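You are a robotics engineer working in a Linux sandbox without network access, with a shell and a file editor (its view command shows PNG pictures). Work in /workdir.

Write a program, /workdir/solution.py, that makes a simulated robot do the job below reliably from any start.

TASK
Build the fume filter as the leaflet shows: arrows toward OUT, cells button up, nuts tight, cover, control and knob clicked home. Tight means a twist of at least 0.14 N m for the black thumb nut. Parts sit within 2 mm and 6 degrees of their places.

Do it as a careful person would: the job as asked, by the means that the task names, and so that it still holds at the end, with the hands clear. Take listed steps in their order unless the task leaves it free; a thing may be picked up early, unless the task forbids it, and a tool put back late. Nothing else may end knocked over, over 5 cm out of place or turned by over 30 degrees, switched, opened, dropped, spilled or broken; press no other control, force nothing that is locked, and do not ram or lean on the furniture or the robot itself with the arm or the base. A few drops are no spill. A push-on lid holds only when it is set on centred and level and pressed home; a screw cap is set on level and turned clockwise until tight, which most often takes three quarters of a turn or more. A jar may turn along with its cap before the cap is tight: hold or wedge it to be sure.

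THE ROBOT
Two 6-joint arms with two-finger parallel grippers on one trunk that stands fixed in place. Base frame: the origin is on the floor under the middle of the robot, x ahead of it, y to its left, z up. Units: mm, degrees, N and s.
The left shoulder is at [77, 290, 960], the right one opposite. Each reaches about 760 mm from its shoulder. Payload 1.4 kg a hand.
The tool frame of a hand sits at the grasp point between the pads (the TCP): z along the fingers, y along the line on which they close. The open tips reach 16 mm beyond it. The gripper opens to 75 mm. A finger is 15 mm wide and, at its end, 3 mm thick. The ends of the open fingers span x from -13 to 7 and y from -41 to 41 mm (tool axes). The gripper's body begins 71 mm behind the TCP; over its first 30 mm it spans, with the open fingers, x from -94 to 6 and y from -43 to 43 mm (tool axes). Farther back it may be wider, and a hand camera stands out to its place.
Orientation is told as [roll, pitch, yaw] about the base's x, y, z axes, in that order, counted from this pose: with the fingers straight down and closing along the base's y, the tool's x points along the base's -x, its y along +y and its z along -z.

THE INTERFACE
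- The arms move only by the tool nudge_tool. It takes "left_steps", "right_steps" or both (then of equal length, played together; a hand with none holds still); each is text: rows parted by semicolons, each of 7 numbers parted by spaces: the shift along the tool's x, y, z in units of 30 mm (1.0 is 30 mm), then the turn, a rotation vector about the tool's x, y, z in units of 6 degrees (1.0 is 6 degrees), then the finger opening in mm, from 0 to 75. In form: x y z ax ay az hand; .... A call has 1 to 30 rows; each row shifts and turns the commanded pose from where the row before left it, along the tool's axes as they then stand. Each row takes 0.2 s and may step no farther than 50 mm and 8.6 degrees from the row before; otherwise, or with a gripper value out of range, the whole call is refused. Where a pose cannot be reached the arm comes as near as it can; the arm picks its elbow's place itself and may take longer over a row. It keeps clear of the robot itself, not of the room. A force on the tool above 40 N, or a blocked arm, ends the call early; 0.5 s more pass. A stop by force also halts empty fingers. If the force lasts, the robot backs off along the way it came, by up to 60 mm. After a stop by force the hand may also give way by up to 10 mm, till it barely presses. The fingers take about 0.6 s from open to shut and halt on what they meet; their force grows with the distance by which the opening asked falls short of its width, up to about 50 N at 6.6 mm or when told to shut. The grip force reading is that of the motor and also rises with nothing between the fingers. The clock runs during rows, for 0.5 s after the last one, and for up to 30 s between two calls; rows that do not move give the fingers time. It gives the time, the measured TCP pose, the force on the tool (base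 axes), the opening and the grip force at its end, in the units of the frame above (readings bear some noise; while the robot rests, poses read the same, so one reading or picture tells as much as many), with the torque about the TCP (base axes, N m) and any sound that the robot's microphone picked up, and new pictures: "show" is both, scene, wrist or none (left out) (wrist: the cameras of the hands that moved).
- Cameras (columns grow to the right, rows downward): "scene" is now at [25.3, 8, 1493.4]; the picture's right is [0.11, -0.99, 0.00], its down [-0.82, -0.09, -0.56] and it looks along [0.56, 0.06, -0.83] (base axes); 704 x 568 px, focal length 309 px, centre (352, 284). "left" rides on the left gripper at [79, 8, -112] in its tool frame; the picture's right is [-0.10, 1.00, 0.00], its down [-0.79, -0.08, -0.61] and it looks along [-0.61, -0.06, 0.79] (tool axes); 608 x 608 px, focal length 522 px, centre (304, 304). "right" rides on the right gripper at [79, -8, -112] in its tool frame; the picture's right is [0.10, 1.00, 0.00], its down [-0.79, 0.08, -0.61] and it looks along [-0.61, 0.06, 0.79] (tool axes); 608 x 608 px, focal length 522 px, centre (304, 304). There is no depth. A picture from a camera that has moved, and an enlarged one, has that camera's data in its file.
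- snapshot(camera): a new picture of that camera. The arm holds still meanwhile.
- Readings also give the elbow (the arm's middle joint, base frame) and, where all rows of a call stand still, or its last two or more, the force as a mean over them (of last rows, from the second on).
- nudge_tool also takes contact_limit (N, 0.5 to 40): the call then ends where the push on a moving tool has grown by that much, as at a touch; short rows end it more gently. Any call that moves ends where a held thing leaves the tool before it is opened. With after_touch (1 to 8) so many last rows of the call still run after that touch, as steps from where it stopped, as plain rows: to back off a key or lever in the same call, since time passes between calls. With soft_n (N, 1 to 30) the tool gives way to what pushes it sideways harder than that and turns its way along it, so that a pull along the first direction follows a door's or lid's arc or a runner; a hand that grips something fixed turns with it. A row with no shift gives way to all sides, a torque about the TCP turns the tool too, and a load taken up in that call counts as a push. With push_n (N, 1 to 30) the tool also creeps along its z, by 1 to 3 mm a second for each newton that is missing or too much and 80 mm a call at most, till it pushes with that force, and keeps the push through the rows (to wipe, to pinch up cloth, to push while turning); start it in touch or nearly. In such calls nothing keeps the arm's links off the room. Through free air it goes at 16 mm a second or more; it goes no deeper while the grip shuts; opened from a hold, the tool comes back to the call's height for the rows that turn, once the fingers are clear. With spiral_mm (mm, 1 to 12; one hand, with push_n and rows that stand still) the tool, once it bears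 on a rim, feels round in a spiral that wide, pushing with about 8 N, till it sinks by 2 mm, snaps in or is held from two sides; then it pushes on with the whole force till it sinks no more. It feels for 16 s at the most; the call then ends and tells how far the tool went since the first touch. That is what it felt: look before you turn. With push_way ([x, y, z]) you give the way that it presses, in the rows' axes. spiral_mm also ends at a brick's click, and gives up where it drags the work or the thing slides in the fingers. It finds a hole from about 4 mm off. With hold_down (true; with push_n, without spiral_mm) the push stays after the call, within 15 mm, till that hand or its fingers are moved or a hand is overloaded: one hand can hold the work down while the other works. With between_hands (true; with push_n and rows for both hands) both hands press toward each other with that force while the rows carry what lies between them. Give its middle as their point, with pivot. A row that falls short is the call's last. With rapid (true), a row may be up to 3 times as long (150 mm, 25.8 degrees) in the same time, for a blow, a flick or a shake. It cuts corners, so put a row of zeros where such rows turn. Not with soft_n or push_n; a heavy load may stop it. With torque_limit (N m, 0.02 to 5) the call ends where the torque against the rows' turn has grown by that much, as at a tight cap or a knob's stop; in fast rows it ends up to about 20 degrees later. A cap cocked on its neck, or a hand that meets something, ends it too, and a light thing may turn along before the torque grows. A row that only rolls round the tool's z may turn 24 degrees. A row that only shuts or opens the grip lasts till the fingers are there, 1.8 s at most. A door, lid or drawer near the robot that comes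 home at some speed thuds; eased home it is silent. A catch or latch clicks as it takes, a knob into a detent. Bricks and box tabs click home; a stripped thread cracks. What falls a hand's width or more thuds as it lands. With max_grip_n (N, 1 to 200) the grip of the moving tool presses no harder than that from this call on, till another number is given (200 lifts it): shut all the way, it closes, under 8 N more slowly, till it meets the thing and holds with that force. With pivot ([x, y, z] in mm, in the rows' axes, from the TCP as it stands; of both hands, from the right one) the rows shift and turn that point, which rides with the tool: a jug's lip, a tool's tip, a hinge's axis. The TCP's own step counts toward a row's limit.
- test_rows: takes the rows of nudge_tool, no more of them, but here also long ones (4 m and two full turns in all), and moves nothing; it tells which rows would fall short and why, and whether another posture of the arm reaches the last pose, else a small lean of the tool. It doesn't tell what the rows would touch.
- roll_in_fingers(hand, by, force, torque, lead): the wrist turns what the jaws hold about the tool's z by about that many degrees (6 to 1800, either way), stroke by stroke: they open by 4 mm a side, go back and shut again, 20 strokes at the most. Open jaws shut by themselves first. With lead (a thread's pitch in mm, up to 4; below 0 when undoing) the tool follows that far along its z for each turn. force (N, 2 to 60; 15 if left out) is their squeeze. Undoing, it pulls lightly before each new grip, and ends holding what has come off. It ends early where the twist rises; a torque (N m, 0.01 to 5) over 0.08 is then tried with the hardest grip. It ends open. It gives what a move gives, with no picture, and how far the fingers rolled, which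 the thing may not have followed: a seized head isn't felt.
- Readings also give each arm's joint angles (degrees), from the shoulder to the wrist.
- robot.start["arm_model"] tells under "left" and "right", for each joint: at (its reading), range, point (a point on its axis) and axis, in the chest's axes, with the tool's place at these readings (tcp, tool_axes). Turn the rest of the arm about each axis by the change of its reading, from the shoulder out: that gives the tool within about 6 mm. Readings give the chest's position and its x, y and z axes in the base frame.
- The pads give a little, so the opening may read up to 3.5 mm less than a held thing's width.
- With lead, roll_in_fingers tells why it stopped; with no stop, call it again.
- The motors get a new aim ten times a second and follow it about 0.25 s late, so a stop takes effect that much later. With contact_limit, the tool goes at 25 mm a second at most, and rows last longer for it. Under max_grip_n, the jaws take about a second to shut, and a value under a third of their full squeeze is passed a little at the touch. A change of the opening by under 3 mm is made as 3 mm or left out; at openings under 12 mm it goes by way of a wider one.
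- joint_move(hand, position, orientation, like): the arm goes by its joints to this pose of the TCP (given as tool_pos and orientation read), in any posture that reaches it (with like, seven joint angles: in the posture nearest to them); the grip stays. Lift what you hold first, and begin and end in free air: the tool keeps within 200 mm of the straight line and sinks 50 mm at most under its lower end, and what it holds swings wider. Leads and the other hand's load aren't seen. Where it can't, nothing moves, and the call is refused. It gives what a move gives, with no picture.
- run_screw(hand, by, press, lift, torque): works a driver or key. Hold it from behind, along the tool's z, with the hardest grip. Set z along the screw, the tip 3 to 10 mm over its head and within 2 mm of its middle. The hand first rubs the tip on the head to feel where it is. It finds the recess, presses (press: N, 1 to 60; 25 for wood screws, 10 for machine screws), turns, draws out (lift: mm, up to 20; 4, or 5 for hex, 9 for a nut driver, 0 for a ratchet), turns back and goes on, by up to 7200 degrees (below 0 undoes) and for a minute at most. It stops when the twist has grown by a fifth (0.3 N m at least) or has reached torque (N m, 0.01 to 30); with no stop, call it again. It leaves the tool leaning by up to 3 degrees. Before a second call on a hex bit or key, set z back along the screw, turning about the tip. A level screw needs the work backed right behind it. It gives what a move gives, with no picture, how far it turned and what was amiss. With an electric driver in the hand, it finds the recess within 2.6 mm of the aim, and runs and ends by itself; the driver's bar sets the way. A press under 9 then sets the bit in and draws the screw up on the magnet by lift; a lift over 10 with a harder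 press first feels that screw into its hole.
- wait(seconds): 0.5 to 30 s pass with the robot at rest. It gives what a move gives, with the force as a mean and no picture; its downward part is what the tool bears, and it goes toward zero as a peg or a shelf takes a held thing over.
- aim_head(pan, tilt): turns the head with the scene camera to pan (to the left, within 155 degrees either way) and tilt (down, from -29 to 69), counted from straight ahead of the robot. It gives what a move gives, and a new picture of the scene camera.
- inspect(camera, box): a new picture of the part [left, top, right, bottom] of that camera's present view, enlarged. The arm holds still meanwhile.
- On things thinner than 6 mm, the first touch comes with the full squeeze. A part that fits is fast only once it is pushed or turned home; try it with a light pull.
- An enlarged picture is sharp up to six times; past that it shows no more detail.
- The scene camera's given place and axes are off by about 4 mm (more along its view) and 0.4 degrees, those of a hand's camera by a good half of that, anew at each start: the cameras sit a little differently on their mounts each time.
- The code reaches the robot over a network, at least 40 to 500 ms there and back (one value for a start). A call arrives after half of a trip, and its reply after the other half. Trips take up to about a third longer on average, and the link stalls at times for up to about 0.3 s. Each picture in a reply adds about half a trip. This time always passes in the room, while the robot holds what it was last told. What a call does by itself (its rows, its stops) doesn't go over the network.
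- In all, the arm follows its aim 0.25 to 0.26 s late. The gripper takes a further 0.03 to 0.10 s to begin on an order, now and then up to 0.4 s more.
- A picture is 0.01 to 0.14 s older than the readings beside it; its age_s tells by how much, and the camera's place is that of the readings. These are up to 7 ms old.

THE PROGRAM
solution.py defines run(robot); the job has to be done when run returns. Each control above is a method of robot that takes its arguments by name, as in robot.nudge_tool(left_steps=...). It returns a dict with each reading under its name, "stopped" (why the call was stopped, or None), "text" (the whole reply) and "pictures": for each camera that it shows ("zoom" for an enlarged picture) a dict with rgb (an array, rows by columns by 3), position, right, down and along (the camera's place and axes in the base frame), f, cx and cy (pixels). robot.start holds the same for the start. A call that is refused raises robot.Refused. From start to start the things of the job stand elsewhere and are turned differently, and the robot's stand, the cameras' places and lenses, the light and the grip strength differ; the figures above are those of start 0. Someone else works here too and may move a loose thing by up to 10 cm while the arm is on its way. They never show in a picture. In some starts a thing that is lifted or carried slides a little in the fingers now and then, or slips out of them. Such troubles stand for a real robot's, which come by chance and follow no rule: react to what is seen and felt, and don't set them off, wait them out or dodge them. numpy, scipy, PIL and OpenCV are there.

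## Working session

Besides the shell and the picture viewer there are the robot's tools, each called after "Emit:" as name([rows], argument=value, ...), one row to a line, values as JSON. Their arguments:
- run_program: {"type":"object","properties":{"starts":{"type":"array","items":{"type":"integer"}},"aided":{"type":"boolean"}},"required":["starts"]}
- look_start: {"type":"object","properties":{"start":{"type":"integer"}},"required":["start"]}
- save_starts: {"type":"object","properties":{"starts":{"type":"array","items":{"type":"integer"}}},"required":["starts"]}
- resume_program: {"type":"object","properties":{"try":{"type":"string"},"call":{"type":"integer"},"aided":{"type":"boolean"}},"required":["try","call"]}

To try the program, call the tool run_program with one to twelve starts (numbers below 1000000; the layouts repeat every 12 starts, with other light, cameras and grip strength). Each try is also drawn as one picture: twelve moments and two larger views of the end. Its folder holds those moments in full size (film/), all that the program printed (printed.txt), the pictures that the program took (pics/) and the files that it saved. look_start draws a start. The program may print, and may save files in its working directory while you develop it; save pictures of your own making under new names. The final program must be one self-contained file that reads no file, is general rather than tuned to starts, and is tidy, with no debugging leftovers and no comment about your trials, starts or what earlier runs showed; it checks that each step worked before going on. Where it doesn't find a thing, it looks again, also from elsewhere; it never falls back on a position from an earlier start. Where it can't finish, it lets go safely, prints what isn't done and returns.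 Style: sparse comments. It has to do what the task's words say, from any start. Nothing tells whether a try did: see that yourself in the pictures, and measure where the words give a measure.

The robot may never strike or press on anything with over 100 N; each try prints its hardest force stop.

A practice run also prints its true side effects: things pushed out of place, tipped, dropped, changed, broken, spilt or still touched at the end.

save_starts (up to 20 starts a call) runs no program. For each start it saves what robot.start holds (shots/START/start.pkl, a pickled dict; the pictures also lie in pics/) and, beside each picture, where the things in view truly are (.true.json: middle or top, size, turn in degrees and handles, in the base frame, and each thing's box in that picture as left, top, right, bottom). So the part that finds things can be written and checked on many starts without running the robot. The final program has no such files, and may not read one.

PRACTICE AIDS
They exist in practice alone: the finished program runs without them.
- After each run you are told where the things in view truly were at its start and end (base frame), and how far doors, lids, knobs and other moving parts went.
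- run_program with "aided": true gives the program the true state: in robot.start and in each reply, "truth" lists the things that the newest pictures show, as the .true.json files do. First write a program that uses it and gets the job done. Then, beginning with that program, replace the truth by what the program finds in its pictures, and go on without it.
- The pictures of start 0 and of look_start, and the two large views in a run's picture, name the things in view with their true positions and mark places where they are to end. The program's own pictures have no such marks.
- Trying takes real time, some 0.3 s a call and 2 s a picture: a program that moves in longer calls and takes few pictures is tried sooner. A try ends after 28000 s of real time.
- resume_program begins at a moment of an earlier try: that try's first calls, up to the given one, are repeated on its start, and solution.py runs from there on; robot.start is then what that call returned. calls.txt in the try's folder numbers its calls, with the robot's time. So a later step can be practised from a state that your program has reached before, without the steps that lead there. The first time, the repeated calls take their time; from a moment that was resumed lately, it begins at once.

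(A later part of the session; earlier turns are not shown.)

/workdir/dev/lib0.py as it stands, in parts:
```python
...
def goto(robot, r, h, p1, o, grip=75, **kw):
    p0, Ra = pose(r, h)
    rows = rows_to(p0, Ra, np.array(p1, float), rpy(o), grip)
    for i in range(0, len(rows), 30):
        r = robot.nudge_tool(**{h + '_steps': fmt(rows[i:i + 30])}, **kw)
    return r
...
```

Emit:
run_program(starts=[0,1,2,3,4,5,6,7,8,9,10,11], aided=true)

```text
start 0: the program ran to its end; ended at 7 s after 7 calls; force stops 0; side effects: none; picture: runs/004_start0/film.png
truly, at the start (base frame, mm): filter base middle [560.0, -7.0, 780.0], turned -68.0 degrees; filter grille middle [443.0, 383.0, 765.0], turned -81.0 degrees; dust filter middle [397.0, 202.0, 765.0], turned -67.0 degrees; pleated filter middle [569.0, 238.0, 765.0], turned -84.0 degrees; carbon cartridge middle [483.0, 264.0, 765.0], turned -98.0 degrees; carbon cartridge middle [561.0, 144.0, 765.0], turned -89.0 degrees; filter fan middle [566.0, 301.0, 765.0], turned -94.0 degrees; filter grille middle [691.0, 122.0, 765.0], turned -123.0 degrees; filter hood middle [627.0, -223.0, 764.0], turned -95.0 degrees; damper ring middle [512.0, -137.0, 744.0], turned -92.0 degrees; battery cell middle [508.0, 199.0, 758.0], turned -125.0 degrees; damper ring middle [515.0, -175.0, 744.0], turned -91.0 degrees; battery cell middle [376.0, 69.0, 758.0], turned -62.0 degrees; black thumb nut middle [442.0, -256.0, 747.0], turned -81.0 degrees; black thumb nut middle [557.0, -337.0, 747.0], turned -113.0 degrees; cell cover middle [431.0, -197.0, 752.0], turned -59.0 degrees
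truly, at the end (base frame, mm): filter base middle [560.0, -7.0, 780.0], turned -68.0 degrees; filter grille middle [443.0, 383.0, 765.0], turned -81.0 degrees; dust filter middle [397.0, 202.0, 765.0], turned -67.0 degrees; pleated filter middle [569.0, 238.0, 765.0], turned -84.0 degrees; carbon cartridge middle [483.0, 264.0, 765.0], turned -98.0 degrees; carbon cartridge middle [561.0, 144.0, 765.0], turned -89.0 degrees; filter fan middle [566.0, 301.0, 765.0], turned -94.0 degrees; filter grille middle [691.0, 122.0, 765.0], turned -123.0 degrees; filter hood middle [627.0, -223.0, 764.0], turned -95.0 degrees; damper ring middle [512.0, -137.0, 744.0], turned -92.0 degrees; battery cell middle [508.0, 199.0, 758.0], turned -125.0 degrees; damper ring middle [515.0, -175.0, 744.0], turned -91.0 degrees; battery cell middle [376.0, 69.0, 758.0], turned -62.0 degrees; black thumb nut middle [442.0, -256.0, 747.0], turned -81.0 degrees; black thumb nut middle [557.0, -337.0, 747.0], turned -113.0 degrees; cell cover middle [431.0, -197.0, 752.0], turned -59.0 degrees

start 1: the program ran to its end; ended at 6 s after 7 calls; force stops 0; side effects: none; picture: runs/004_start1/film.png
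truly, at the start (base frame, mm): filter base middle [580.0, 36.0, 780.0], turned -77.0 degrees; filter grille middle [383.0, 222.0, 765.0], turned -60.0 degrees; dust filter middle [473.0, 168.0, 765.0], turned -123.0 degrees; pleated filter middle [589.0, 388.0, 765.0], turned -116.0 degrees; carbon cartridge middle [495.0, 252.0, 765.0], turned -62.0 degrees; carbon cartridge middle [585.0, 185.0, 765.0], turned -65.0 degrees; filter fan middle [539.0, 310.0, 765.0], turned -121.0 degrees; filter grille middle [728.0, 240.0, 765.0], turned -65.0 degrees; filter hood middle [634.0, -168.0, 764.0], turned -77.0 degrees; damper ring middle [520.0, -166.0, 744.0], turned -65.0 degrees; battery cell middle [380.0, 75.0, 758.0], turned -77.0 degrees; battery cell middle [466.0, 44.0, 758.0], turned -63.0 degrees; black thumb nut middle [636.0, -320.0, 747.0], turned -67.0 degrees; black thumb nut middle [585.0, -307.0, 747.0], turned -87.0 degrees; cell cover middle [405.0, -289.0, 752.0], turned -98.0 degrees; speed control middle [444.0, -193.0, 755.0], turned -119.0 degrees
truly, at the end (base frame, mm): filter base middle [580.0, 36.0, 780.0], turned -77.0 degrees; filter grille middle [383.0, 222.0, 765.0], turned -60.0 degrees; dust filter middle [473.0, 168.0, 765.0], turned -123.0 degrees; pleated filter middle [589.0, 388.0, 765.0], turned -116.0 degrees; carbon cartridge middle [495.0, 252.0, 765.0], turned -62.0 degrees; carbon cartridge middle [585.0, 185.0, 765.0], turned -65.0 degrees; filter fan middle [539.0, 310.0, 765.0], turned -121.0 degrees; filter grille middle [728.0, 240.0, 765.0], turned -65.0 degrees; filter hood middle [634.0, -168.0, 764.0], turned -77.0 degrees; damper ring middle [520.0, -166.0, 744.0], turned -65.0 degrees; battery cell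 middle [380.0, 75.0, 758.0], turned -77.0 degrees; damper ring middle [528.0, -254.0, 744.0], turned -116.0 degrees; battery cell middle [466.0, 44.0, 758.0], turned -63.0 degrees; black thumb nut middle [636.0, -320.0, 747.0], turned -67.0 degrees; black thumb nut middle [585.0, -307.0, 747.0], turned -87.0 degrees; cell cover middle [405.0, -289.0, 752.0], turned -98.0 degrees

start 2: the program ran to its end; ended at 6 s after 7 calls; force stops 0; side effects: none; picture: runs/004_start2/film.png
truly, at the start (base frame, mm): filter base middle [559.0, 47.0, 780.0], turned -99.0 degrees; filter grille middle [500.0, 342.0, 765.0], turned -66.0 degrees; dust filter middle [570.0, 190.0, 765.0], turned -121.0 degrees; pleated filter middle [601.0, 322.0, 765.0], turned -121.0 degrees; carbon cartridge middle [391.0, 270.0, 765.0], turned -58.0 degrees; carbon cartridge middle [669.0, 209.0, 765.0], turned -75.0 degrees; filter fan middle [560.0, 258.0, 765.0], turned -56.0 degrees; filter grille middle [650.0, 163.0, 765.0], turned -103.0 degrees; filter hood middle [621.0, -162.0, 764.0], turned -96.0 degrees; damper ring middle [520.0, -99.0, 744.0], turned -92.0 degrees; battery cell middle [386.0, 54.0, 758.0], turned -75.0 degrees; damper ring middle [517.0, -172.0, 744.0], turned -114.0 degrees; battery cell middle [401.0, 99.0, 758.0], turned -72.0 degrees; black thumb nut middle [643.0, -320.0, 747.0], turned -113.0 degrees; black thumb nut middle [553.0, -314.0, 747.0], turned -124.0 degrees; cell cover middle [444.0, -223.0, 752.0], turned -106.0 degrees
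truly, at the end (base frame, mm): filter base middle [559.0, 47.0, 780.0], turned -99.0 degrees; filter grille middle [500.0, 342.0, 765.0], turned -66.0 degrees; dust filter middle [570.0, 190.0, 765.0], turned -121.0 degrees; pleated filter middle [601.0, 322.0, 765.0], turned -121.0 degrees; carbon cartridge middle [391.0, 270.0, 765.0], turned -58.0 degrees; carbon cartridge middle [669.0, 209.0, 765.0], turned -75.0 degrees; filter fan middle [560.0, 258.0, 765.0], turned -56.0 degrees; filter grille middle [650.0, 163.0, 765.0], turned -103.0 degrees; filter hood middle [621.0, -162.0, 764.0], turned -96.0 degrees; damper ring middle [520.0, -99.0, 744.0], turned -92.0 degrees; battery cell middle [386.0, 54.0, 758.0], turned -75.0 degrees; damper ring middle [517.0, -172.0, 744.0], turned -114.0 degrees; battery cell middle [401.0, 99.0, 758.0], turned -72.0 degrees; black thumb nut middle [643.0, -320.0, 747.0], turned -113.0 degrees; black thumb nut middle [553.0, -314.0, 747.0], turned -124.0 degrees; cell cover middle [444.0, -223.0, 752.0], turned -106.0 degrees

start 3: the program ran to its end; ended at 9 s after 7 calls; force stops 0; side effects: none; picture: runs/004_start3/film.png
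truly, at the start (base frame, mm): filter base middle [559.0, 22.0, 780.0], turned -64.0 degrees; filter grille middle [530.0, 283.0, 765.0], turned -53.0 degrees; dust filter middle [396.0, 207.0, 765.0], turned -102.0 degrees; pleated filter middle [535.0, 356.0, 765.0], turned -61.0 degrees; carbon cartridge middle [422.0, 258.0, 765.0], turned -95.0 degrees; carbon cartridge middle [679.0, 191.0, 765.0], turned -82.0 degrees; filter fan middle [601.0, 259.0, 765.0], turned -109.0 degrees; filter grille middle [677.0, 147.0, 765.0], turned -93.0 degrees; filter hood middle [720.0, -197.0, 764.0], turned -88.0 degrees; damper ring middle [392.0, -28.0, 744.0], turned -102.0 degrees; battery cell middle [395.0, 90.0, 758.0], turned -117.0 degrees; damper ring middle [516.0, -122.0, 744.0], turned -72.0 degrees; battery cell middle [518.0, 213.0, 758.0], turned -92.0 degrees; black thumb nut middle [463.0, -362.0, 747.0], turned -62.0 degrees; cell cover middle [395.0, -299.0, 752.0], turned -47.0 degrees; speed control middle [386.0, -143.0, 755.0], turned -104.0 degrees
truly, at the end (base frame, mm): filter base middle [559.0, 22.0, 780.0], turned -64.0 degrees; filter grille middle [530.0, 283.0, 765.0], turned -53.0 degrees; dust filter middle [396.0, 207.0, 765.0], turned -102.0 degrees; pleated filter middle [535.0, 356.0, 765.0], turned -61.0 degrees; carbon cartridge middle [422.0, 258.0, 765.0], turned -95.0 degrees; carbon cartridge middle [679.0, 191.0, 765.0], turned -82.0 degrees; filter fan middle [601.0, 259.0, 765.0], turned -109.0 degrees; filter grille middle [677.0, 147.0, 765.0], turned -93.0 degrees; filter hood middle [720.0, -197.0, 764.0], turned -88.0 degrees; damper ring middle [392.0, -28.0, 744.0], turned -102.0 degrees; battery cell middle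 [395.0, 90.0, 758.0], turned -117.0 degrees; battery cell middle [518.0, 213.0, 758.0], turned -92.0 degrees; black thumb nut middle [572.0, -217.0, 747.0], turned -71.0 degrees; black thumb nut middle [463.0, -362.0, 747.0], turned -62.0 degrees; cell cover middle [395.0, -299.0, 752.0], turned -47.0 degrees; speed control middle [386.0, -143.0, 755.0], turned -104.0 degrees

start 4: the program ran to its end; ended at 6 s after 7 calls; force stops 0; side effects: none; picture: runs/004_start4/film.png
truly, at the start (base frame, mm): filter base middle [594.0, 56.0, 780.0], turned -97.0 degrees; filter grille middle [531.0, 347.0, 765.0], turned -98.0 degrees; dust filter middle [450.0, 196.0, 765.0], turned -66.0 degrees; pleated filter middle [496.0, 443.0, 765.0], turned -59.0 degrees; carbon cartridge middle [459.0, 316.0, 765.0], turned -94.0 degrees; carbon cartridge middle [561.0, 201.0, 765.0], turned -118.0 degrees; filter fan middle [676.0, 247.0, 765.0], turned -85.0 degrees; filter grille middle [606.0, 326.0, 765.0], turned -72.0 degrees; filter hood middle [646.0, -138.0, 764.0], turned -64.0 degrees; damper ring middle [485.0, -123.0, 744.0], turned -105.0 degrees; battery cell middle [368.0, 94.0, 758.0], turned -114.0 degrees; damper ring middle [527.0, -125.0, 744.0], turned -98.0 degrees; battery cell middle [475.0, 134.0, 758.0], turned -121.0 degrees; black thumb nut middle [521.0, -217.0, 747.0], turned -60.0 degrees; black thumb nut middle [571.0, -297.0, 747.0], turned -91.0 degrees; cell cover middle [451.0, -276.0, 752.0], turned -88.0 degrees
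truly, at the end (base frame, mm): filter base middle [594.0, 56.0, 780.0], turned -97.0 degrees; filter grille middle [531.0, 347.0, 765.0], turned -98.0 degrees; dust filter middle [450.0, 196.0, 765.0], turned -66.0 degrees; pleated filter middle [496.0, 443.0, 765.0], turned -59.0 degrees; carbon cartridge middle [459.0, 316.0, 765.0], turned -94.0 degrees; carbon cartridge middle [561.0, 201.0, 765.0], turned -118.0 degrees; filter fan middle [676.0, 247.0, 765.0], turned -85.0 degrees; filter grille middle [606.0, 326.0, 765.0], turned -72.0 degrees; filter hood middle [646.0, -138.0, 764.0], turned -64.0 degrees; damper ring middle [485.0, -123.0, 744.0], turned -105.0 degrees; battery cell middle [368.0, 94.0, 758.0], turned -114.0 degrees; damper ring middle [527.0, -125.0, 744.0], turned -98.0 degrees; battery cell middle [475.0, 134.0, 758.0], turned -121.0 degrees; black thumb nut middle [521.0, -217.0, 747.0], turned -60.0 degrees; black thumb nut middle [571.0, -297.0, 747.0], turned -91.0 degrees; cell cover middle [451.0, -276.0, 752.0], turned -88.0 degrees

start 5: the program ran to its end; ended at 6 s after 7 calls; force stops 0; side effects: none; picture: runs/004_start5/film.png
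truly, at the start (base frame, mm): filter base middle [555.0, 21.0, 780.0], turned -59.0 degrees; filter grille middle [588.0, 335.0, 765.0], turned -75.0 degrees; dust filter middle [414.0, 207.0, 765.0], turned -108.0 degrees; pleated filter middle [658.0, 330.0, 765.0], turned -87.0 degrees; carbon cartridge middle [455.0, 289.0, 765.0], turned -56.0 degrees; carbon cartridge middle [560.0, 242.0, 765.0], turned -96.0 degrees; filter fan middle [666.0, 181.0, 765.0], turned -74.0 degrees; filter grille middle [735.0, 252.0, 765.0], turned -65.0 degrees; filter hood middle [692.0, -213.0, 764.0], turned -94.0 degrees; damper ring middle [501.0, -140.0, 744.0], turned -108.0 degrees; battery cell middle [557.0, 156.0, 758.0], turned -57.0 degrees; damper ring middle [575.0, -174.0, 744.0], turned -72.0 degrees; battery cell middle [473.0, 159.0, 758.0], turned -120.0 degrees; black thumb nut middle [576.0, -280.0, 747.0], turned -65.0 degrees; black thumb nut middle [398.0, -313.0, 747.0], turned -65.0 degrees; cell cover middle [469.0, -318.0, 752.0], turned -77.0 degrees
truly, at the end (base frame, mm): filter base middle [555.0, 21.0, 780.0], turned -59.0 degrees; filter grille middle [588.0, 335.0, 765.0], turned -75.0 degrees; dust filter middle [414.0, 207.0, 765.0], turned -108.0 degrees; pleated filter middle [658.0, 330.0, 765.0], turned -87.0 degrees; carbon cartridge middle [455.0, 289.0, 765.0], turned -56.0 degrees; carbon cartridge middle [560.0, 242.0, 765.0], turned -96.0 degrees; filter fan middle [666.0, 181.0, 765.0], turned -74.0 degrees; filter grille middle [735.0, 252.0, 765.0], turned -65.0 degrees; filter hood middle [692.0, -213.0, 764.0], turned -94.0 degrees; damper ring middle [501.0, -140.0, 744.0], turned -108.0 degrees; battery cell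 middle [557.0, 156.0, 758.0], turned -57.0 degrees; damper ring middle [575.0, -174.0, 744.0], turned -72.0 degrees; battery cell middle [473.0, 159.0, 758.0], turned -120.0 degrees; black thumb nut middle [576.0, -280.0, 747.0], turned -65.0 degrees; black thumb nut middle [398.0, -313.0, 747.0], turned -65.0 degrees; cell cover middle [469.0, -318.0, 752.0], turned -77.0 degrees

start 6: the program ran to its end; ended at 5 s after 7 calls; force stops 0; side effects: none; picture: runs/004_start6/film.png
truly, at the start (base frame, mm): filter base middle [605.0, 55.0, 780.0], turned -97.0 degrees; filter grille middle [474.0, 361.0, 765.0], turned -69.0 degrees; dust filter middle [490.0, 116.0, 765.0], turned -81.0 degrees; pleated filter middle [577.0, 353.0, 765.0], turned -107.0 degrees; carbon cartridge middle [419.0, 252.0, 765.0], turned -88.0 degrees; carbon cartridge middle [686.0, 193.0, 765.0], turned -65.0 degrees; filter fan middle [543.0, 296.0, 765.0], turned -81.0 degrees; filter grille middle [692.0, 268.0, 765.0], turned -114.0 degrees; filter hood middle [725.0, -200.0, 764.0], turned -87.0 degrees; battery cell middle [533.0, 222.0, 758.0], turned -82.0 degrees; damper ring middle [487.0, -241.0, 744.0], turned -129.0 degrees; battery cell middle [419.0, 142.0, 758.0], turned -97.0 degrees; black thumb nut middle [562.0, -154.0, 747.0], turned -104.0 degrees; black thumb nut middle [467.0, -368.0, 747.0], turned -62.0 degrees; cell cover middle [381.0, -202.0, 752.0], turned -65.0 degrees; speed control middle [388.0, -121.0, 755.0], turned -90.0 degrees
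truly, at the end (base frame, mm): filter base middle [605.0, 55.0, 780.0], turned -97.0 degrees; filter grille middle [474.0, 361.0, 765.0], turned -69.0 degrees; dust filter middle [490.0, 116.0, 765.0], turned -81.0 degrees; pleated filter middle [577.0, 353.0, 765.0], turned -107.0 degrees; carbon cartridge middle [419.0, 252.0, 765.0], turned -88.0 degrees; carbon cartridge middle [686.0, 193.0, 765.0], turned -65.0 degrees; filter fan middle [543.0, 296.0, 765.0], turned -81.0 degrees; filter grille middle [692.0, 268.0, 765.0], turned -114.0 degrees; filter hood middle [725.0, -200.0, 764.0], turned -87.0 degrees; battery cell middle [533.0, 222.0, 758.0], turned -82.0 degrees; damper ring middle [487.0, -241.0, 744.0], turned -129.0 degrees; battery cell middle [419.0, 142.0, 758.0], turned -97.0 degrees; black thumb nut middle [562.0, -154.0, 747.0], turned -104.0 degrees; black thumb nut middle [467.0, -368.0, 747.0], turned -62.0 degrees; cell cover middle [381.0, -202.0, 752.0], turned -65.0 degrees; speed control middle [388.0, -121.0, 755.0], turned -90.0 degrees

start 7: the program ran to its end; ended at 5 s after 7 calls; force stops 0; side effects: none; picture: runs/004_start7/film.png
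truly, at the start (base frame, mm): filter base middle [619.0, 21.0, 780.0], turned -99.0 degrees; filter grille middle [438.0, 332.0, 765.0], turned -86.0 degrees; dust filter middle [480.0, 275.0, 765.0], turned -106.0 degrees; pleated filter middle [553.0, 247.0, 765.0], turned -95.0 degrees; carbon cartridge middle [383.0, 289.0, 765.0], turned -55.0 degrees; carbon cartridge middle [616.0, 205.0, 765.0], turned -104.0 degrees; filter fan middle [652.0, 288.0, 765.0], turned -80.0 degrees; filter grille middle [610.0, 157.0, 765.0], turned -65.0 degrees; filter hood middle [668.0, -189.0, 764.0], turned -97.0 degrees; damper ring middle [501.0, -102.0, 744.0], turned -99.0 degrees; battery cell middle [493.0, 40.0, 758.0], turned -66.0 degrees; damper ring middle [416.0, -154.0, 744.0], turned -119.0 degrees; battery cell middle [517.0, 200.0, 758.0], turned -75.0 degrees; black thumb nut middle [624.0, -322.0, 747.0], turned -116.0 degrees; black thumb nut middle [434.0, -310.0, 747.0], turned -122.0 degrees; cell cover middle [469.0, -253.0, 752.0], turned -89.0 degrees
truly, at the end (base frame, mm): filter base middle [619.0, 21.0, 780.0], turned -99.0 degrees; filter grille middle [438.0, 332.0, 765.0], turned -86.0 degrees; dust filter middle [480.0, 275.0, 765.0], turned -106.0 degrees; pleated filter middle [553.0, 247.0, 765.0], turned -95.0 degrees; carbon cartridge middle [383.0, 289.0, 765.0], turned -55.0 degrees; carbon cartridge middle [616.0, 205.0, 765.0], turned -104.0 degrees; filter fan middle [652.0, 288.0, 765.0], turned -80.0 degrees; filter grille middle [610.0, 157.0, 765.0], turned -65.0 degrees; filter hood middle [668.0, -189.0, 764.0], turned -97.0 degrees; damper ring middle [501.0, -102.0, 744.0], turned -99.0 degrees; battery cell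 middle [493.0, 40.0, 758.0], turned -66.0 degrees; damper ring middle [416.0, -154.0, 744.0], turned -119.0 degrees; battery cell middle [517.0, 200.0, 758.0], turned -75.0 degrees; black thumb nut middle [624.0, -322.0, 747.0], turned -116.0 degrees; black thumb nut middle [434.0, -310.0, 747.0], turned -122.0 degrees; cell cover middle [469.0, -253.0, 752.0], turned -89.0 degrees

start 8: the program ran to its end; ended at 6 s after 7 calls; force stops 0; side effects: none; picture: runs/004_start8/film.png
truly, at the start (base frame, mm): filter base middle [502.0, 67.0, 780.0], turned -98.0 degrees; filter grille middle [362.0, 351.0, 765.0], turned -51.0 degrees; dust filter middle [332.0, 238.0, 765.0], turned -62.0 degrees; pleated filter middle [605.0, 395.0, 765.0], turned -79.0 degrees; carbon cartridge middle [505.0, 213.0, 765.0], turned -87.0 degrees; carbon cartridge middle [533.0, 293.0, 765.0], turned -78.0 degrees; filter fan middle [614.0, 251.0, 765.0], turned -101.0 degrees; filter grille middle [572.0, 209.0, 765.0], turned -77.0 degrees; filter hood middle [606.0, -205.0, 764.0], turned -94.0 degrees; damper ring middle [526.0, -82.0, 744.0], turned -90.0 degrees; battery cell middle [317.0, 124.0, 758.0], turned -82.0 degrees; damper ring middle [433.0, -47.0, 744.0], turned -118.0 degrees; battery cell middle [405.0, 212.0, 758.0], turned -67.0 degrees; black thumb nut middle [514.0, -193.0, 747.0], turned -96.0 degrees; black thumb nut middle [473.0, -312.0, 747.0], turned -67.0 degrees; cell cover middle [340.0, -194.0, 752.0], turned -84.0 degrees
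truly, at the end (base frame, mm): filter base middle [502.0, 67.0, 780.0], turned -98.0 degrees; filter grille middle [362.0, 351.0, 765.0], turned -51.0 degrees; dust filter middle [332.0, 238.0, 765.0], turned -62.0 degrees; pleated filter middle [605.0, 395.0, 765.0], turned -79.0 degrees; carbon cartridge middle [505.0, 213.0, 765.0], turned -87.0 degrees; carbon cartridge middle [533.0, 293.0, 765.0], turned -78.0 degrees; filter fan middle [614.0, 251.0, 765.0], turned -101.0 degrees; filter grille middle [572.0, 209.0, 765.0], turned -77.0 degrees; filter hood middle [606.0, -205.0, 764.0], turned -94.0 degrees; damper ring middle [526.0, -82.0, 744.0], turned -90.0 degrees; battery cell middle [317.0, 124.0, 758.0], turned -82.0 degrees; damper ring middle [433.0, -47.0, 744.0], turned -118.0 degrees; battery cell middle [405.0, 212.0, 758.0], turned -67.0 degrees; black thumb nut middle [514.0, -193.0, 747.0], turned -96.0 degrees; black thumb nut middle [473.0, -312.0, 747.0], turned -67.0 degrees; cell cover middle [340.0, -194.0, 752.0], turned -84.0 degrees

start 9: the program ran to its end; ended at 6 s after 7 calls; force stops 0; side effects: none; picture: runs/004_start9/film.png
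truly, at the start (base frame, mm): filter base middle [564.0, -13.0, 780.0], turned -79.0 degrees; filter grille middle [572.0, 229.0, 765.0], turned -93.0 degrees; dust filter middle [529.0, 110.0, 765.0], turned -122.0 degrees; pleated filter middle [559.0, 384.0, 765.0], turned -127.0 degrees; carbon cartridge middle [503.0, 275.0, 765.0], turned -57.0 degrees; carbon cartridge middle [638.0, 205.0, 765.0], turned -102.0 degrees; filter fan middle [595.0, 285.0, 765.0], turned -65.0 degrees; filter grille middle [604.0, 135.0, 765.0], turned -75.0 degrees; filter hood middle [672.0, -253.0, 764.0], turned -104.0 degrees; damper ring middle [457.0, -102.0, 744.0], turned -85.0 degrees; battery cell middle [498.0, 163.0, 758.0], turned -64.0 degrees; damper ring middle [501.0, -153.0, 744.0], turned -73.0 degrees; battery cell middle [377.0, -43.0, 758.0], turned -95.0 degrees; black thumb nut middle [575.0, -185.0, 747.0], turned -97.0 degrees; black thumb nut middle [570.0, -286.0, 747.0], turned -112.0 degrees; cell cover middle [477.0, -301.0, 752.0], turned -74.0 degrees
truly, at the end (base frame, mm): filter base middle [564.0, -13.0, 780.0], turned -79.0 degrees; filter grille middle [572.0, 229.0, 765.0], turned -93.0 degrees; dust filter middle [529.0, 110.0, 765.0], turned -122.0 degrees; pleated filter middle [559.0, 384.0, 765.0], turned -127.0 degrees; carbon cartridge middle [503.0, 275.0, 765.0], turned -57.0 degrees; carbon cartridge middle [638.0, 205.0, 765.0], turned -102.0 degrees; filter fan middle [595.0, 285.0, 765.0], turned -65.0 degrees; filter grille middle [604.0, 135.0, 765.0], turned -75.0 degrees; filter hood middle [672.0, -253.0, 764.0], turned -104.0 degrees; battery cell middle [498.0, 163.0, 758.0], turned -64.0 degrees; battery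 cell middle [377.0, -43.0, 758.0], turned -95.0 degrees; black thumb nut middle [575.0, -185.0, 747.0], turned -97.0 degrees; black thumb nut middle [570.0, -286.0, 747.0], turned -112.0 degrees; cell cover middle [477.0, -301.0, 752.0], turned -74.0 degrees; speed control middle [429.0, -224.0, 755.0], turned -119.0 degrees; speed knob middle [427.0, -158.0, 747.0], turned -82.0 degrees

start 10: the program ran to its end; ended at 6 s after 7 calls; force stops 0; side effects: none; picture: runs/004_start10/film.png
truly, at the start (base frame, mm): filter base middle [618.0, -9.0, 780.0], turned -94.0 degrees; filter grille middle [447.0, 368.0, 765.0], turned -66.0 degrees; dust filter middle [421.0, 208.0, 765.0], turned -59.0 degrees; pleated filter middle [582.0, 391.0, 765.0], turned -104.0 degrees; carbon cartridge middle [457.0, 292.0, 765.0], turned -95.0 degrees; carbon cartridge middle [595.0, 242.0, 765.0], turned -107.0 degrees; filter fan middle [575.0, 289.0, 765.0], turned -103.0 degrees; filter grille middle [679.0, 137.0, 765.0], turned -92.0 degrees; filter hood middle [642.0, -186.0, 764.0], turned -102.0 degrees; damper ring middle [446.0, -69.0, 744.0], turned -114.0 degrees; battery cell middle [397.0, 54.0, 758.0], turned -71.0 degrees; damper ring middle [470.0, -137.0, 744.0], turned -112.0 degrees; battery cell middle [427.0, 154.0, 758.0], turned -117.0 degrees; black thumb nut middle [422.0, -352.0, 747.0], turned -95.0 degrees; cell cover middle [406.0, -246.0, 752.0], turned -118.0 degrees; speed control middle [401.0, -130.0, 755.0], turned -85.0 degrees
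truly, at the end (base frame, mm): filter base middle [618.0, -9.0, 780.0], turned -94.0 degrees; filter grille middle [447.0, 368.0, 765.0], turned -66.0 degrees; dust filter middle [421.0, 208.0, 765.0], turned -59.0 degrees; pleated filter middle [582.0, 391.0, 765.0], turned -104.0 degrees; carbon cartridge middle [457.0, 292.0, 765.0], turned -95.0 degrees; carbon cartridge middle [595.0, 242.0, 765.0], turned -107.0 degrees; filter fan middle [575.0, 289.0, 765.0], turned -103.0 degrees; filter grille middle [679.0, 137.0, 765.0], turned -92.0 degrees; filter hood middle [642.0, -186.0, 764.0], turned -102.0 degrees; damper ring middle [446.0, -69.0, 744.0], turned -114.0 degrees; battery cell middle [397.0, 54.0, 758.0], turned -71.0 degrees; damper ring middle [470.0, -137.0, 744.0], turned -112.0 degrees; battery cell middle [427.0, 154.0, 758.0], turned -117.0 degrees; black thumb nut middle [515.0, -287.0, 747.0], turned -86.0 degrees; black thumb nut middle [422.0, -352.0, 747.0], turned -95.0 degrees; cell cover middle [406.0, -246.0, 752.0], turned -118.0 degrees

start 11: the program ran to its end; ended at 6 s after 7 calls; force stops 0; side effects: none; picture: runs/004_start11/film.png
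truly, at the start (base frame, mm): filter base middle [549.0, 42.0, 780.0], turned -100.0 degrees; filter grille middle [384.0, 236.0, 765.0], turned -52.0 degrees; dust filter middle [458.0, 254.0, 765.0], turned -90.0 degrees; pleated filter middle [556.0, 356.0, 765.0], turned -94.0 degrees; carbon cartridge middle [579.0, 277.0, 765.0], turned -102.0 degrees; carbon cartridge middle [516.0, 173.0, 765.0], turned -93.0 degrees; filter fan middle [646.0, 162.0, 765.0], turned -114.0 degrees; filter grille middle [691.0, 238.0, 765.0], turned -84.0 degrees; filter hood middle [647.0, -264.0, 764.0], turned -122.0 degrees; damper ring middle [617.0, -109.0, 744.0], turned -76.0 degrees; battery cell middle [435.0, 32.0, 758.0], turned -80.0 degrees; damper ring middle [503.0, -179.0, 744.0], turned -74.0 degrees; battery cell middle [448.0, 163.0, 758.0], turned -110.0 degrees; black thumb nut middle [535.0, -266.0, 747.0], turned -85.0 degrees; black thumb nut middle [493.0, -276.0, 747.0], turned -73.0 degrees; cell cover middle [418.0, -332.0, 752.0], turned -54.0 degrees
truly, at the end (base frame, mm): filter base middle [549.0, 42.0, 780.0], turned -100.0 degrees; filter grille middle [384.0, 236.0, 765.0], turned -52.0 degrees; dust filter middle [458.0, 254.0, 765.0], turned -90.0 degrees; pleated filter middle [556.0, 356.0, 765.0], turned -94.0 degrees; carbon cartridge middle [579.0, 277.0, 765.0], turned -102.0 degrees; carbon cartridge middle [516.0, 173.0, 765.0], turned -93.0 degrees; filter fan middle [646.0, 162.0, 765.0], turned -114.0 degrees; filter grille middle [691.0, 238.0, 765.0], turned -84.0 degrees; filter hood middle [647.0, -264.0, 764.0], turned -122.0 degrees; damper ring middle [617.0, -109.0, 744.0], turned -76.0 degrees; battery cell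 middle [435.0, 32.0, 758.0], turned -80.0 degrees; damper ring middle [503.0, -179.0, 744.0], turned -74.0 degrees; battery cell middle [448.0, 163.0, 758.0], turned -110.0 degrees; black thumb nut middle [535.0, -266.0, 747.0], turned -85.0 degrees; black thumb nut middle [493.0, -276.0, 747.0], turned -73.0 degrees; cell cover middle [418.0, -332.0, 752.0], turned -54.0 degrees
```

```bash
cd /workdir; ls runs; ls runs/*start11 runs/*start11/pics
```

```text
002_start0
003_start0
004_start0
004_start1
004_start10
004_start11
004_start2
004_start3
004_start4
004_start5
004_start6
004_start7
004_start8
004_start9
runs/004_start11:
calls.txt
film
film.png
pics
printed.txt
solution.py
truth.json

runs/004_start11/pics:
000_left.json
000_left.png
000_right.json
000_right.png
000_scene.json
000_scene.png
003_scene.json
003_scene.png
004_zoom.json
004_zoom.png
005_zoom.json
005_zoom.png
006_zoom.json
006_zoom.png
007_zoom.json
007_zoom.png
```

```bash
cd /workdir; cat > dev/mont.py <<'EOF'
import sys
from PIL import Image, ImageDraw
def mont(files, out, cols=3, w=None, crop=None, labels=True):
    ims=[Image.open(f).convert('RGB') if isinstance(f,str) else Image.fromarray(f) for f in files]
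    if crop: ims=[i.crop(crop) for i in ims]
    if w: ims=[i.resize((w,int(i.height*w/i.width)),Image.LANCZOS) for i in ims]
    W=max(i.width for i in ims);H=max(i.height for i in ims)
    rows=(len(ims)+cols-1)//cols
    M=Image.new('RGB',(W*cols,H*rows))
    for k,i in enumerate(ims):
        if labels and isinstance(files[k],str):
            ImageDraw.Draw(i).text((3,3),files[k].replace('runs/','').replace('pics/','')[-40:],fill=(255,255,0))
        M.paste(i,((k%cols)*W,(k//cols)*H))
    M.save(out)
if __name__=='__main__':
    mont(sys.argv[4:],sys.argv[1],int(sys.argv[2]),int(sys.argv[3]) or None)
EOF
python3 - <<'EOF'
import sys; sys.path.insert(0,'/workdir/dev')
from mont import mont
mont([f'runs/004_start{s}/pics/003_scene.png' for s in range(12)],'/tmp/m1.png',3,560,crop=(70,130,630,420))
mont([f'runs/004_start{s}/pics/005_zoom.png' for s in range(12)],'/tmp/m2.png',4,440)
mont([f'runs/004_start{s}/pics/007_zoom.png' for s in range(12)],'/tmp/m3.png',4,440)
EOF
```

```text
Traceback (most recent call last):
  File "<stdin>", line 3, in <module>
  File "/workdir/dev/mont.py", line 4, in mont
    ims=[Image.open(f).convert('RGB') if isinstance(f,str) else Image.fromarray(f) for f in files]
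         ~~~~~~~~~~^^^
FileNotFoundError: [Errno 2] No such file or directory: 'runs/004_start0/pics/003_scene.png'
```

View /tmp/m1.png

```text
The path /tmp/m1.png does not exist. Please provide a valid path.
```

View /tmp/m2.png

```text
The path /tmp/m2.png does not exist. Please provide a valid path.
```

View /tmp/m3.png

```text
The path /tmp/m3.png does not exist. Please provide a valid path.
```

```bash
cd /workdir; for s in 0 1 2 3; do ls runs/004_start$s/pics | tr '\n' ' '; echo; done; python3 - <<'EOF'
import sys,glob; sys.path.insert(0,'/workdir/dev')
from mont import mont
mont([sorted(glob.glob(f'runs/004_start{s}/pics/*_scene.png'))[-1] for s in range(12)],'/tmp/m1.png',3,560,crop=(70,130,630,420))
mont([sorted(glob.glob(f'runs/004_start{s}/pics/*_zoom.png'))[1] for s in range(12)],'/tmp/m2.png',4,440)
mont([sorted(glob.glob(f'runs/004_start{s}/pics/*_zoom.png'))[3] for s in range(12)],'/tmp/m3.png',4,440)
EOF
```

```text
000_left.json 000_left.png 000_right.json 000_right.png 000_scene.json 000_scene.png 004_scene.json 004_scene.png 005_zoom.json 005_zoom.png 006_zoom.json 006_zoom.png 007_zoom.json 007_zoom.png 008_zoom.json 008_zoom.png 
000_left.json 000_left.png 000_right.json 000_right.png 000_scene.json 000_scene.png 003_scene.json 003_scene.png 004_zoom.json 004_zoom.png 005_zoom.json 005_zoom.png 006_zoom.json 006_zoom.png 007_zoom.json 007_zoom.png 
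000_left.json 000_left.png 000_right.json 000_right.png 000_scene.json 000_scene.png 003_scene.json 003_scene.png 004_zoom.json 004_zoom.png 005_zoom.json 005_zoom.png 006_zoom.json 006_zoom.png 007_zoom.json 007_zoom.png 
000_left.json 000_left.png 000_right.json 000_right.png 000_scene.json 000_scene.png 003_scene.json 003_scene.png 004_zoom.json 004_zoom.png 005_zoom.json 005_zoom.png 006_zoom.json 006_zoom.png 007_zoom.json 007_zoom.png 
```

View /tmp/m1.png

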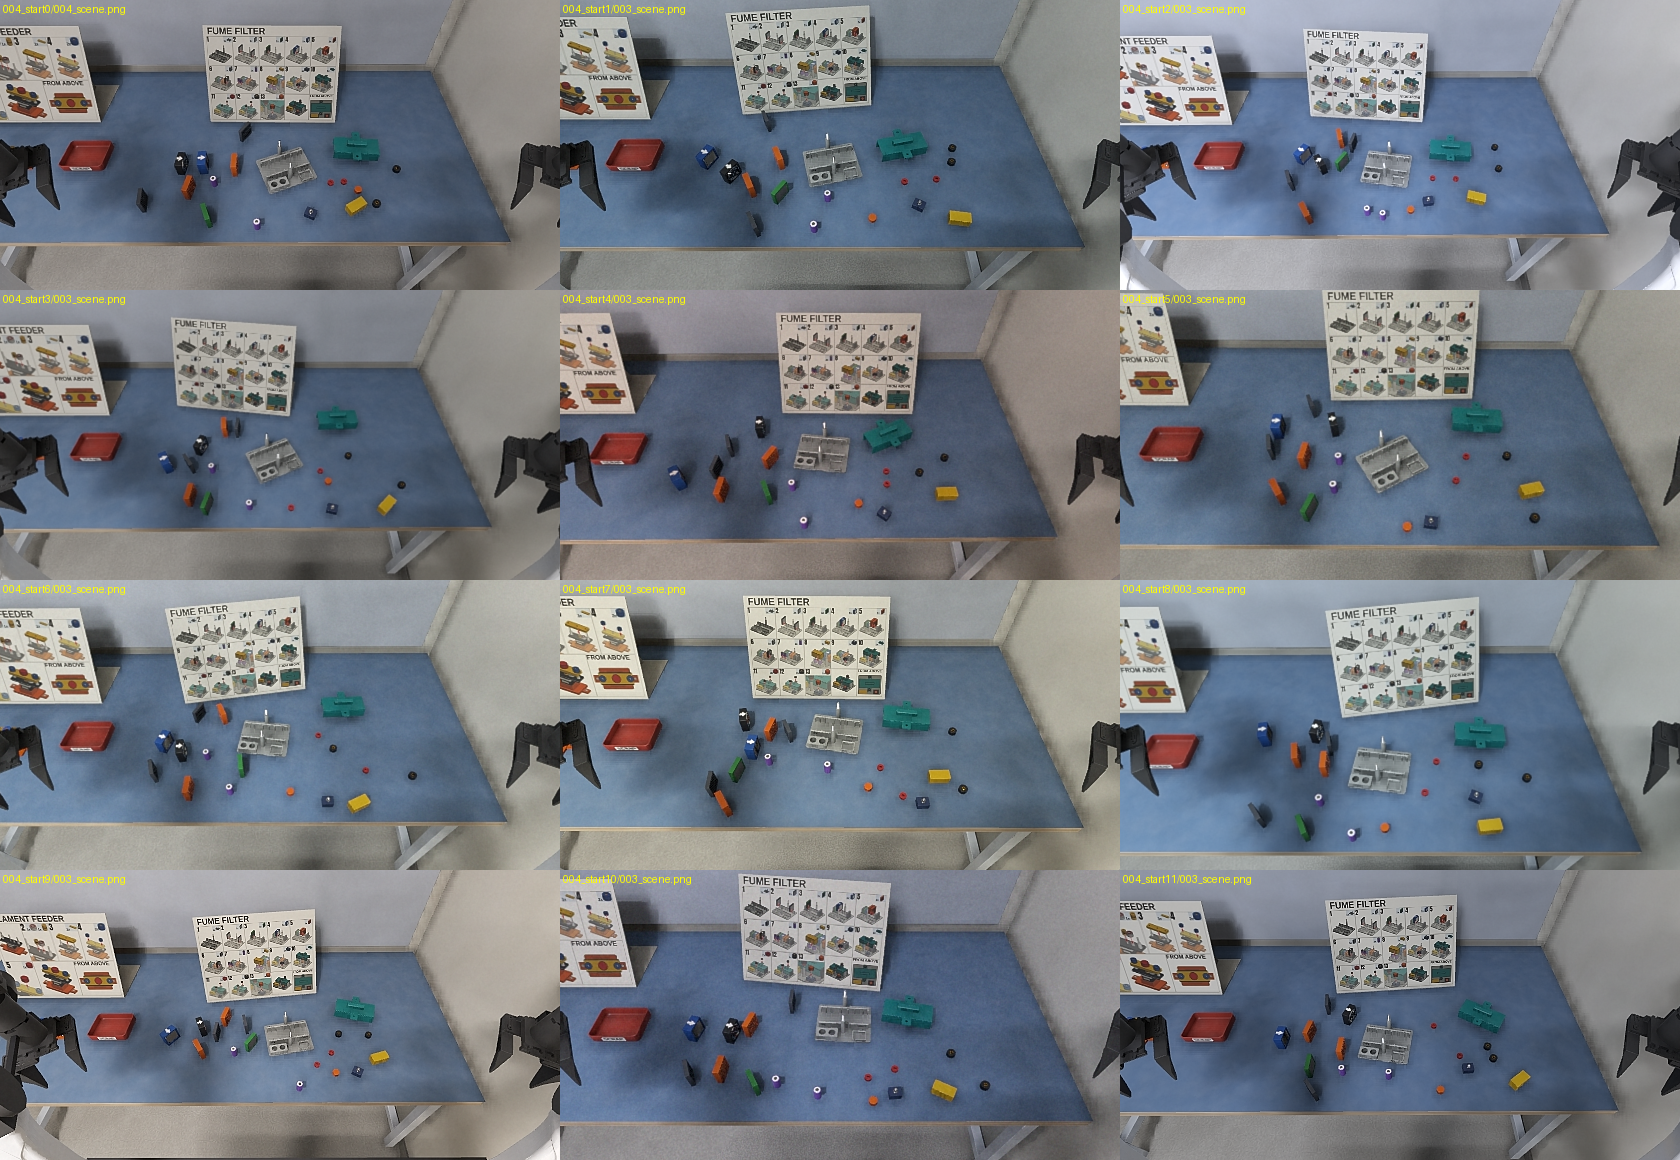

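View /tmp/m2.png

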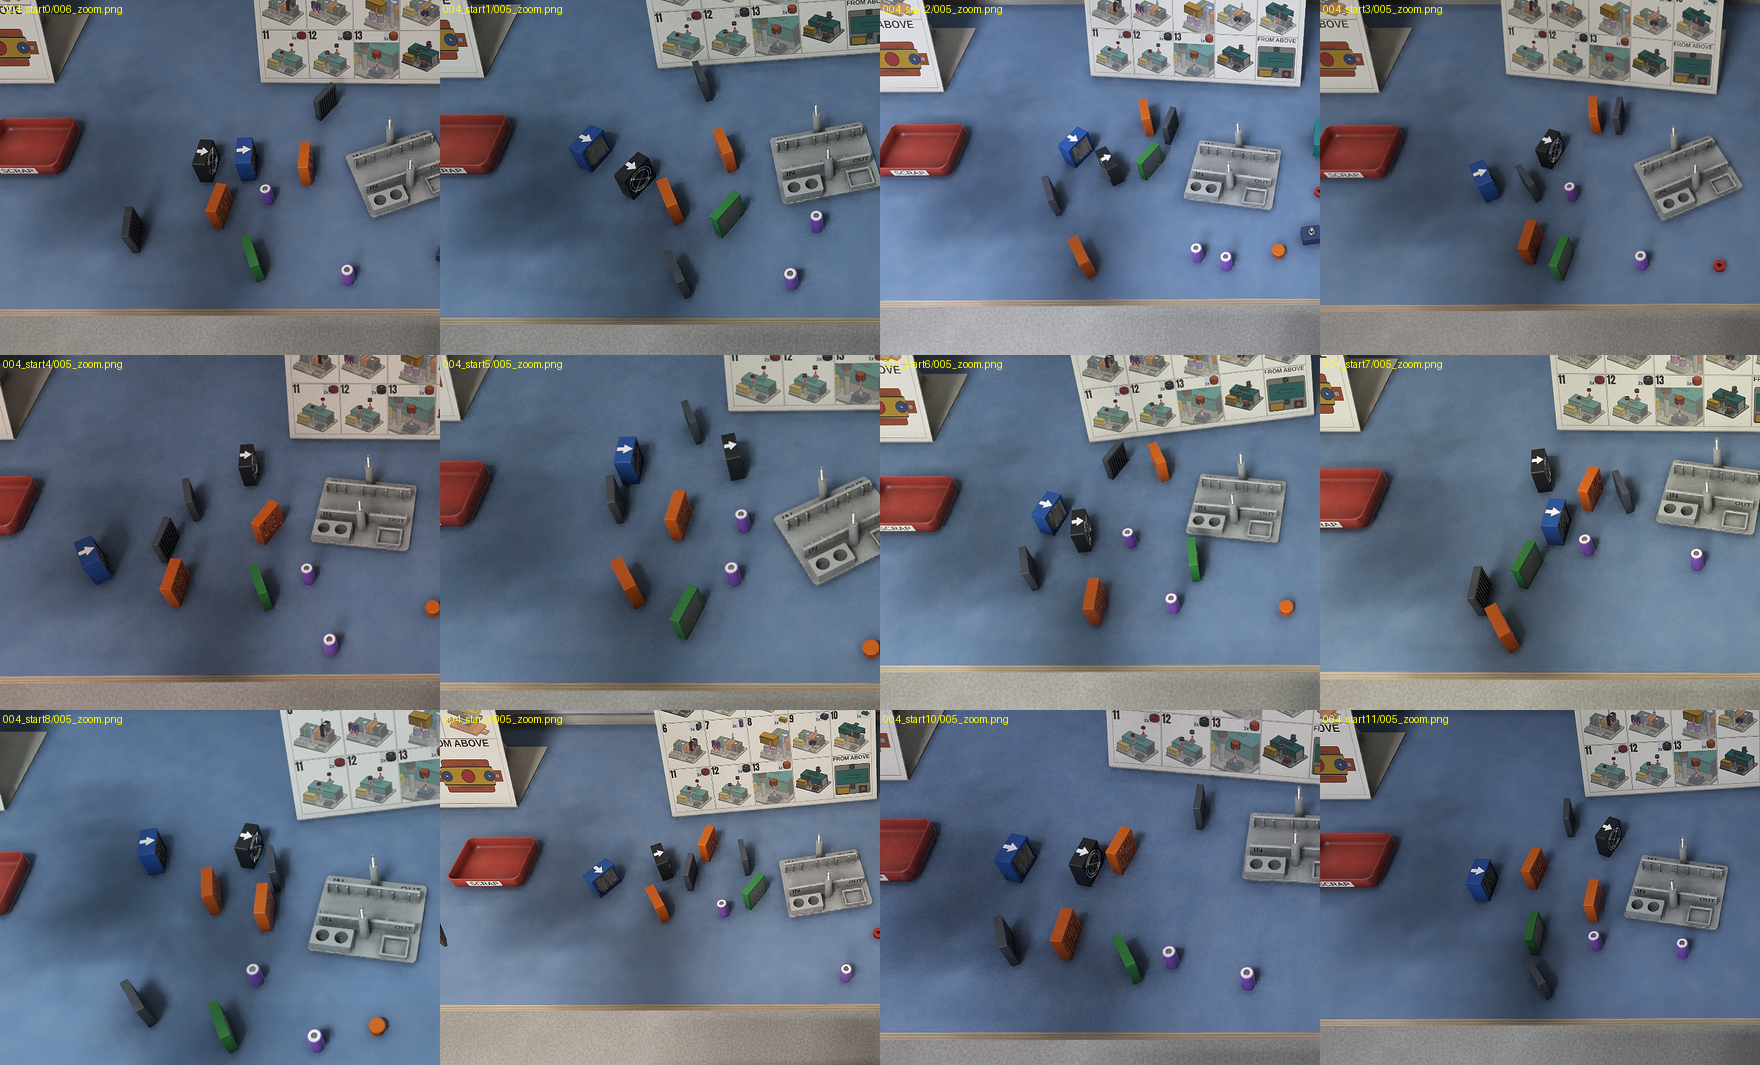

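View /tmp/m3.png

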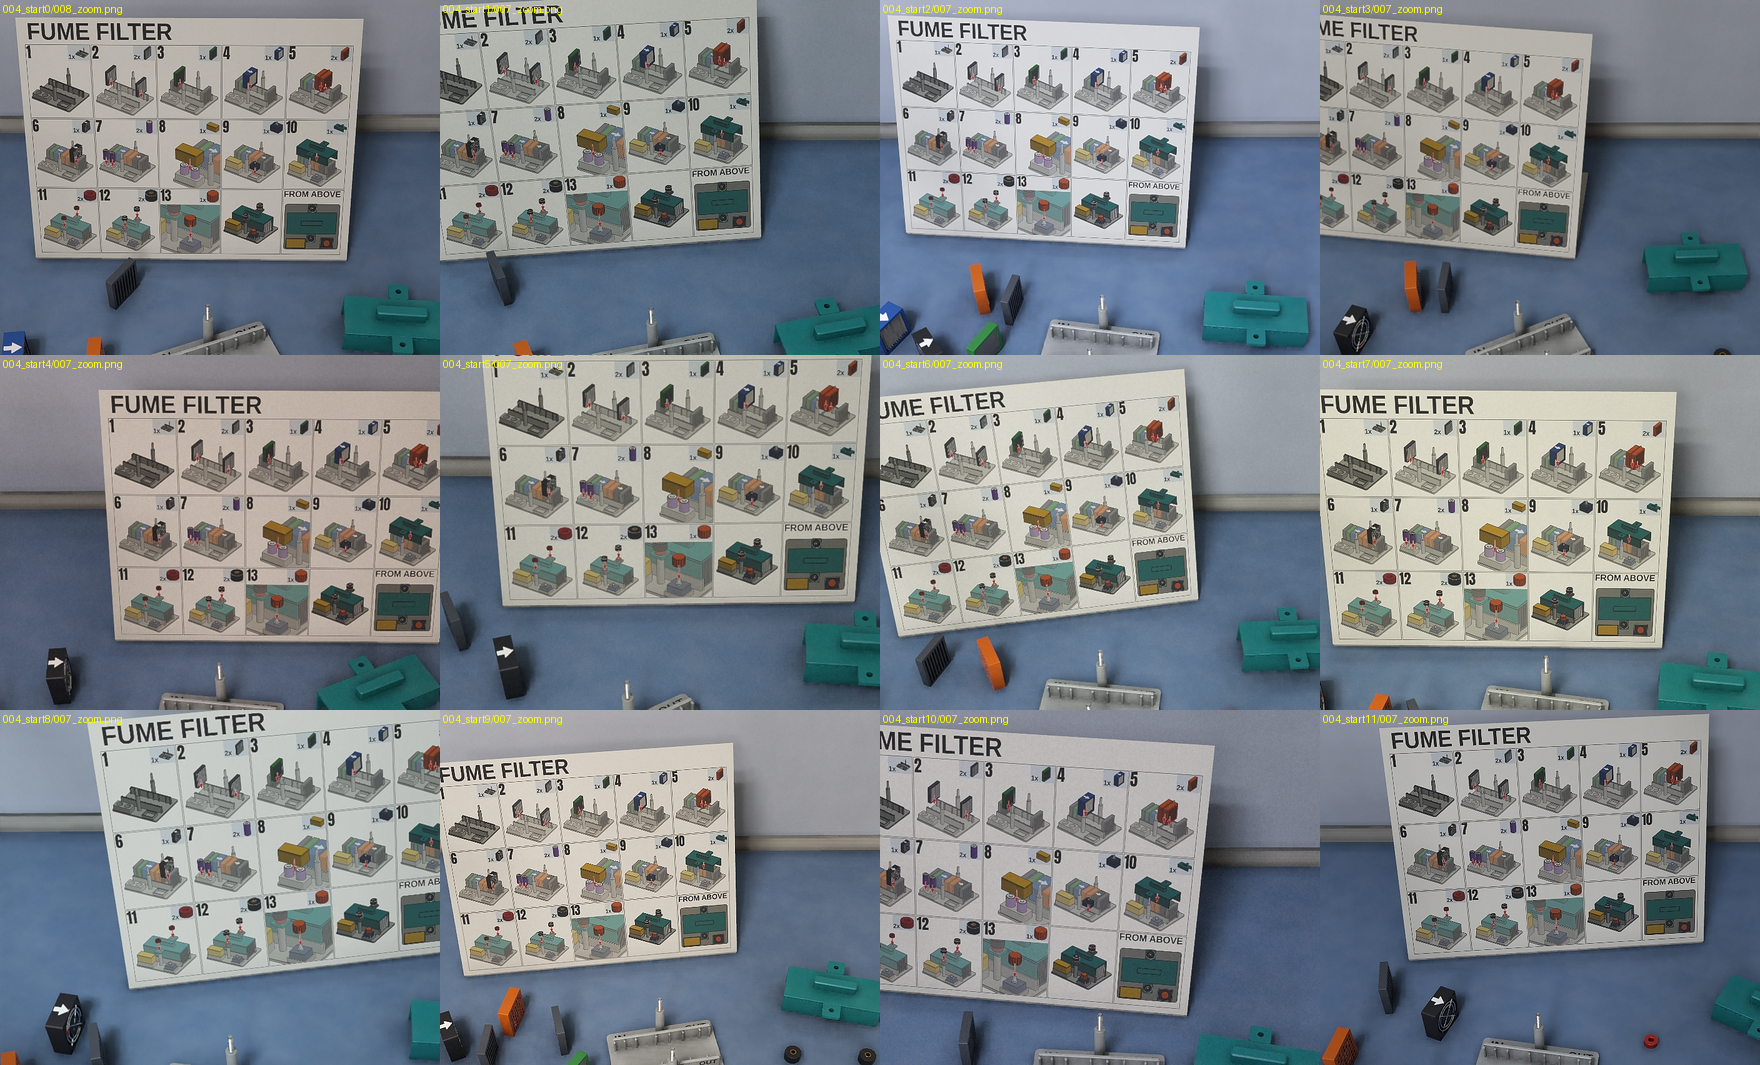

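```bash
cd /workdir; df -h . /tmp | cat; cat >> dev/lib0.py <<'EOF'
class Rec:
    def __init__(s, robot):
        s.robot = robot; s.start = robot.start; s.Refused = robot.Refused; s.log = [('start', {}, robot.start)]
    def __getattr__(s, name):
        f = getattr(s.robot, name)
        def call(**kw):
            r = f(**kw); s.log.append((name, kw, r)); return r
        return call
    def save(s):
        pickle.dump(s.log, open('log.pkl', 'wb'))
EOF
cat dev/lib0.py > solution.py; cat >> solution.py <<'EOF'
def run(robot):
    robot = Rec(robot)
    try: go(robot)
    finally: robot.save()
def go(robot):
    r = robot.start
    r = goto(robot, r, 'right', [300, -480, 980], [0,0,-30])
    r = goto(robot, r, 'left', [540, 40, 900], [0,0,-68], show='wrist')
    for i in range(3):
        r = robot.nudge_tool(left_steps='0 0 0 0 0 0 75')
    for ax in range(3):
        for sg in (1,-1):
            for i in range(8):
                v=[0,0,0]; v[ax]=sg/30
                r = robot.nudge_tool(left_steps='%f %f %f 0 0 0 75'%tuple(v))
    r = robot.test_rows(left_steps='0 0 1 0 0 0 75')
    print(r)
EOF
```

```text
Filesystem      Size  Used Avail Use% Mounted on
/dev/vda        252G  1.5G   80G   2% /
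/dev/vda        252G  1.5G   80G   2% /
```

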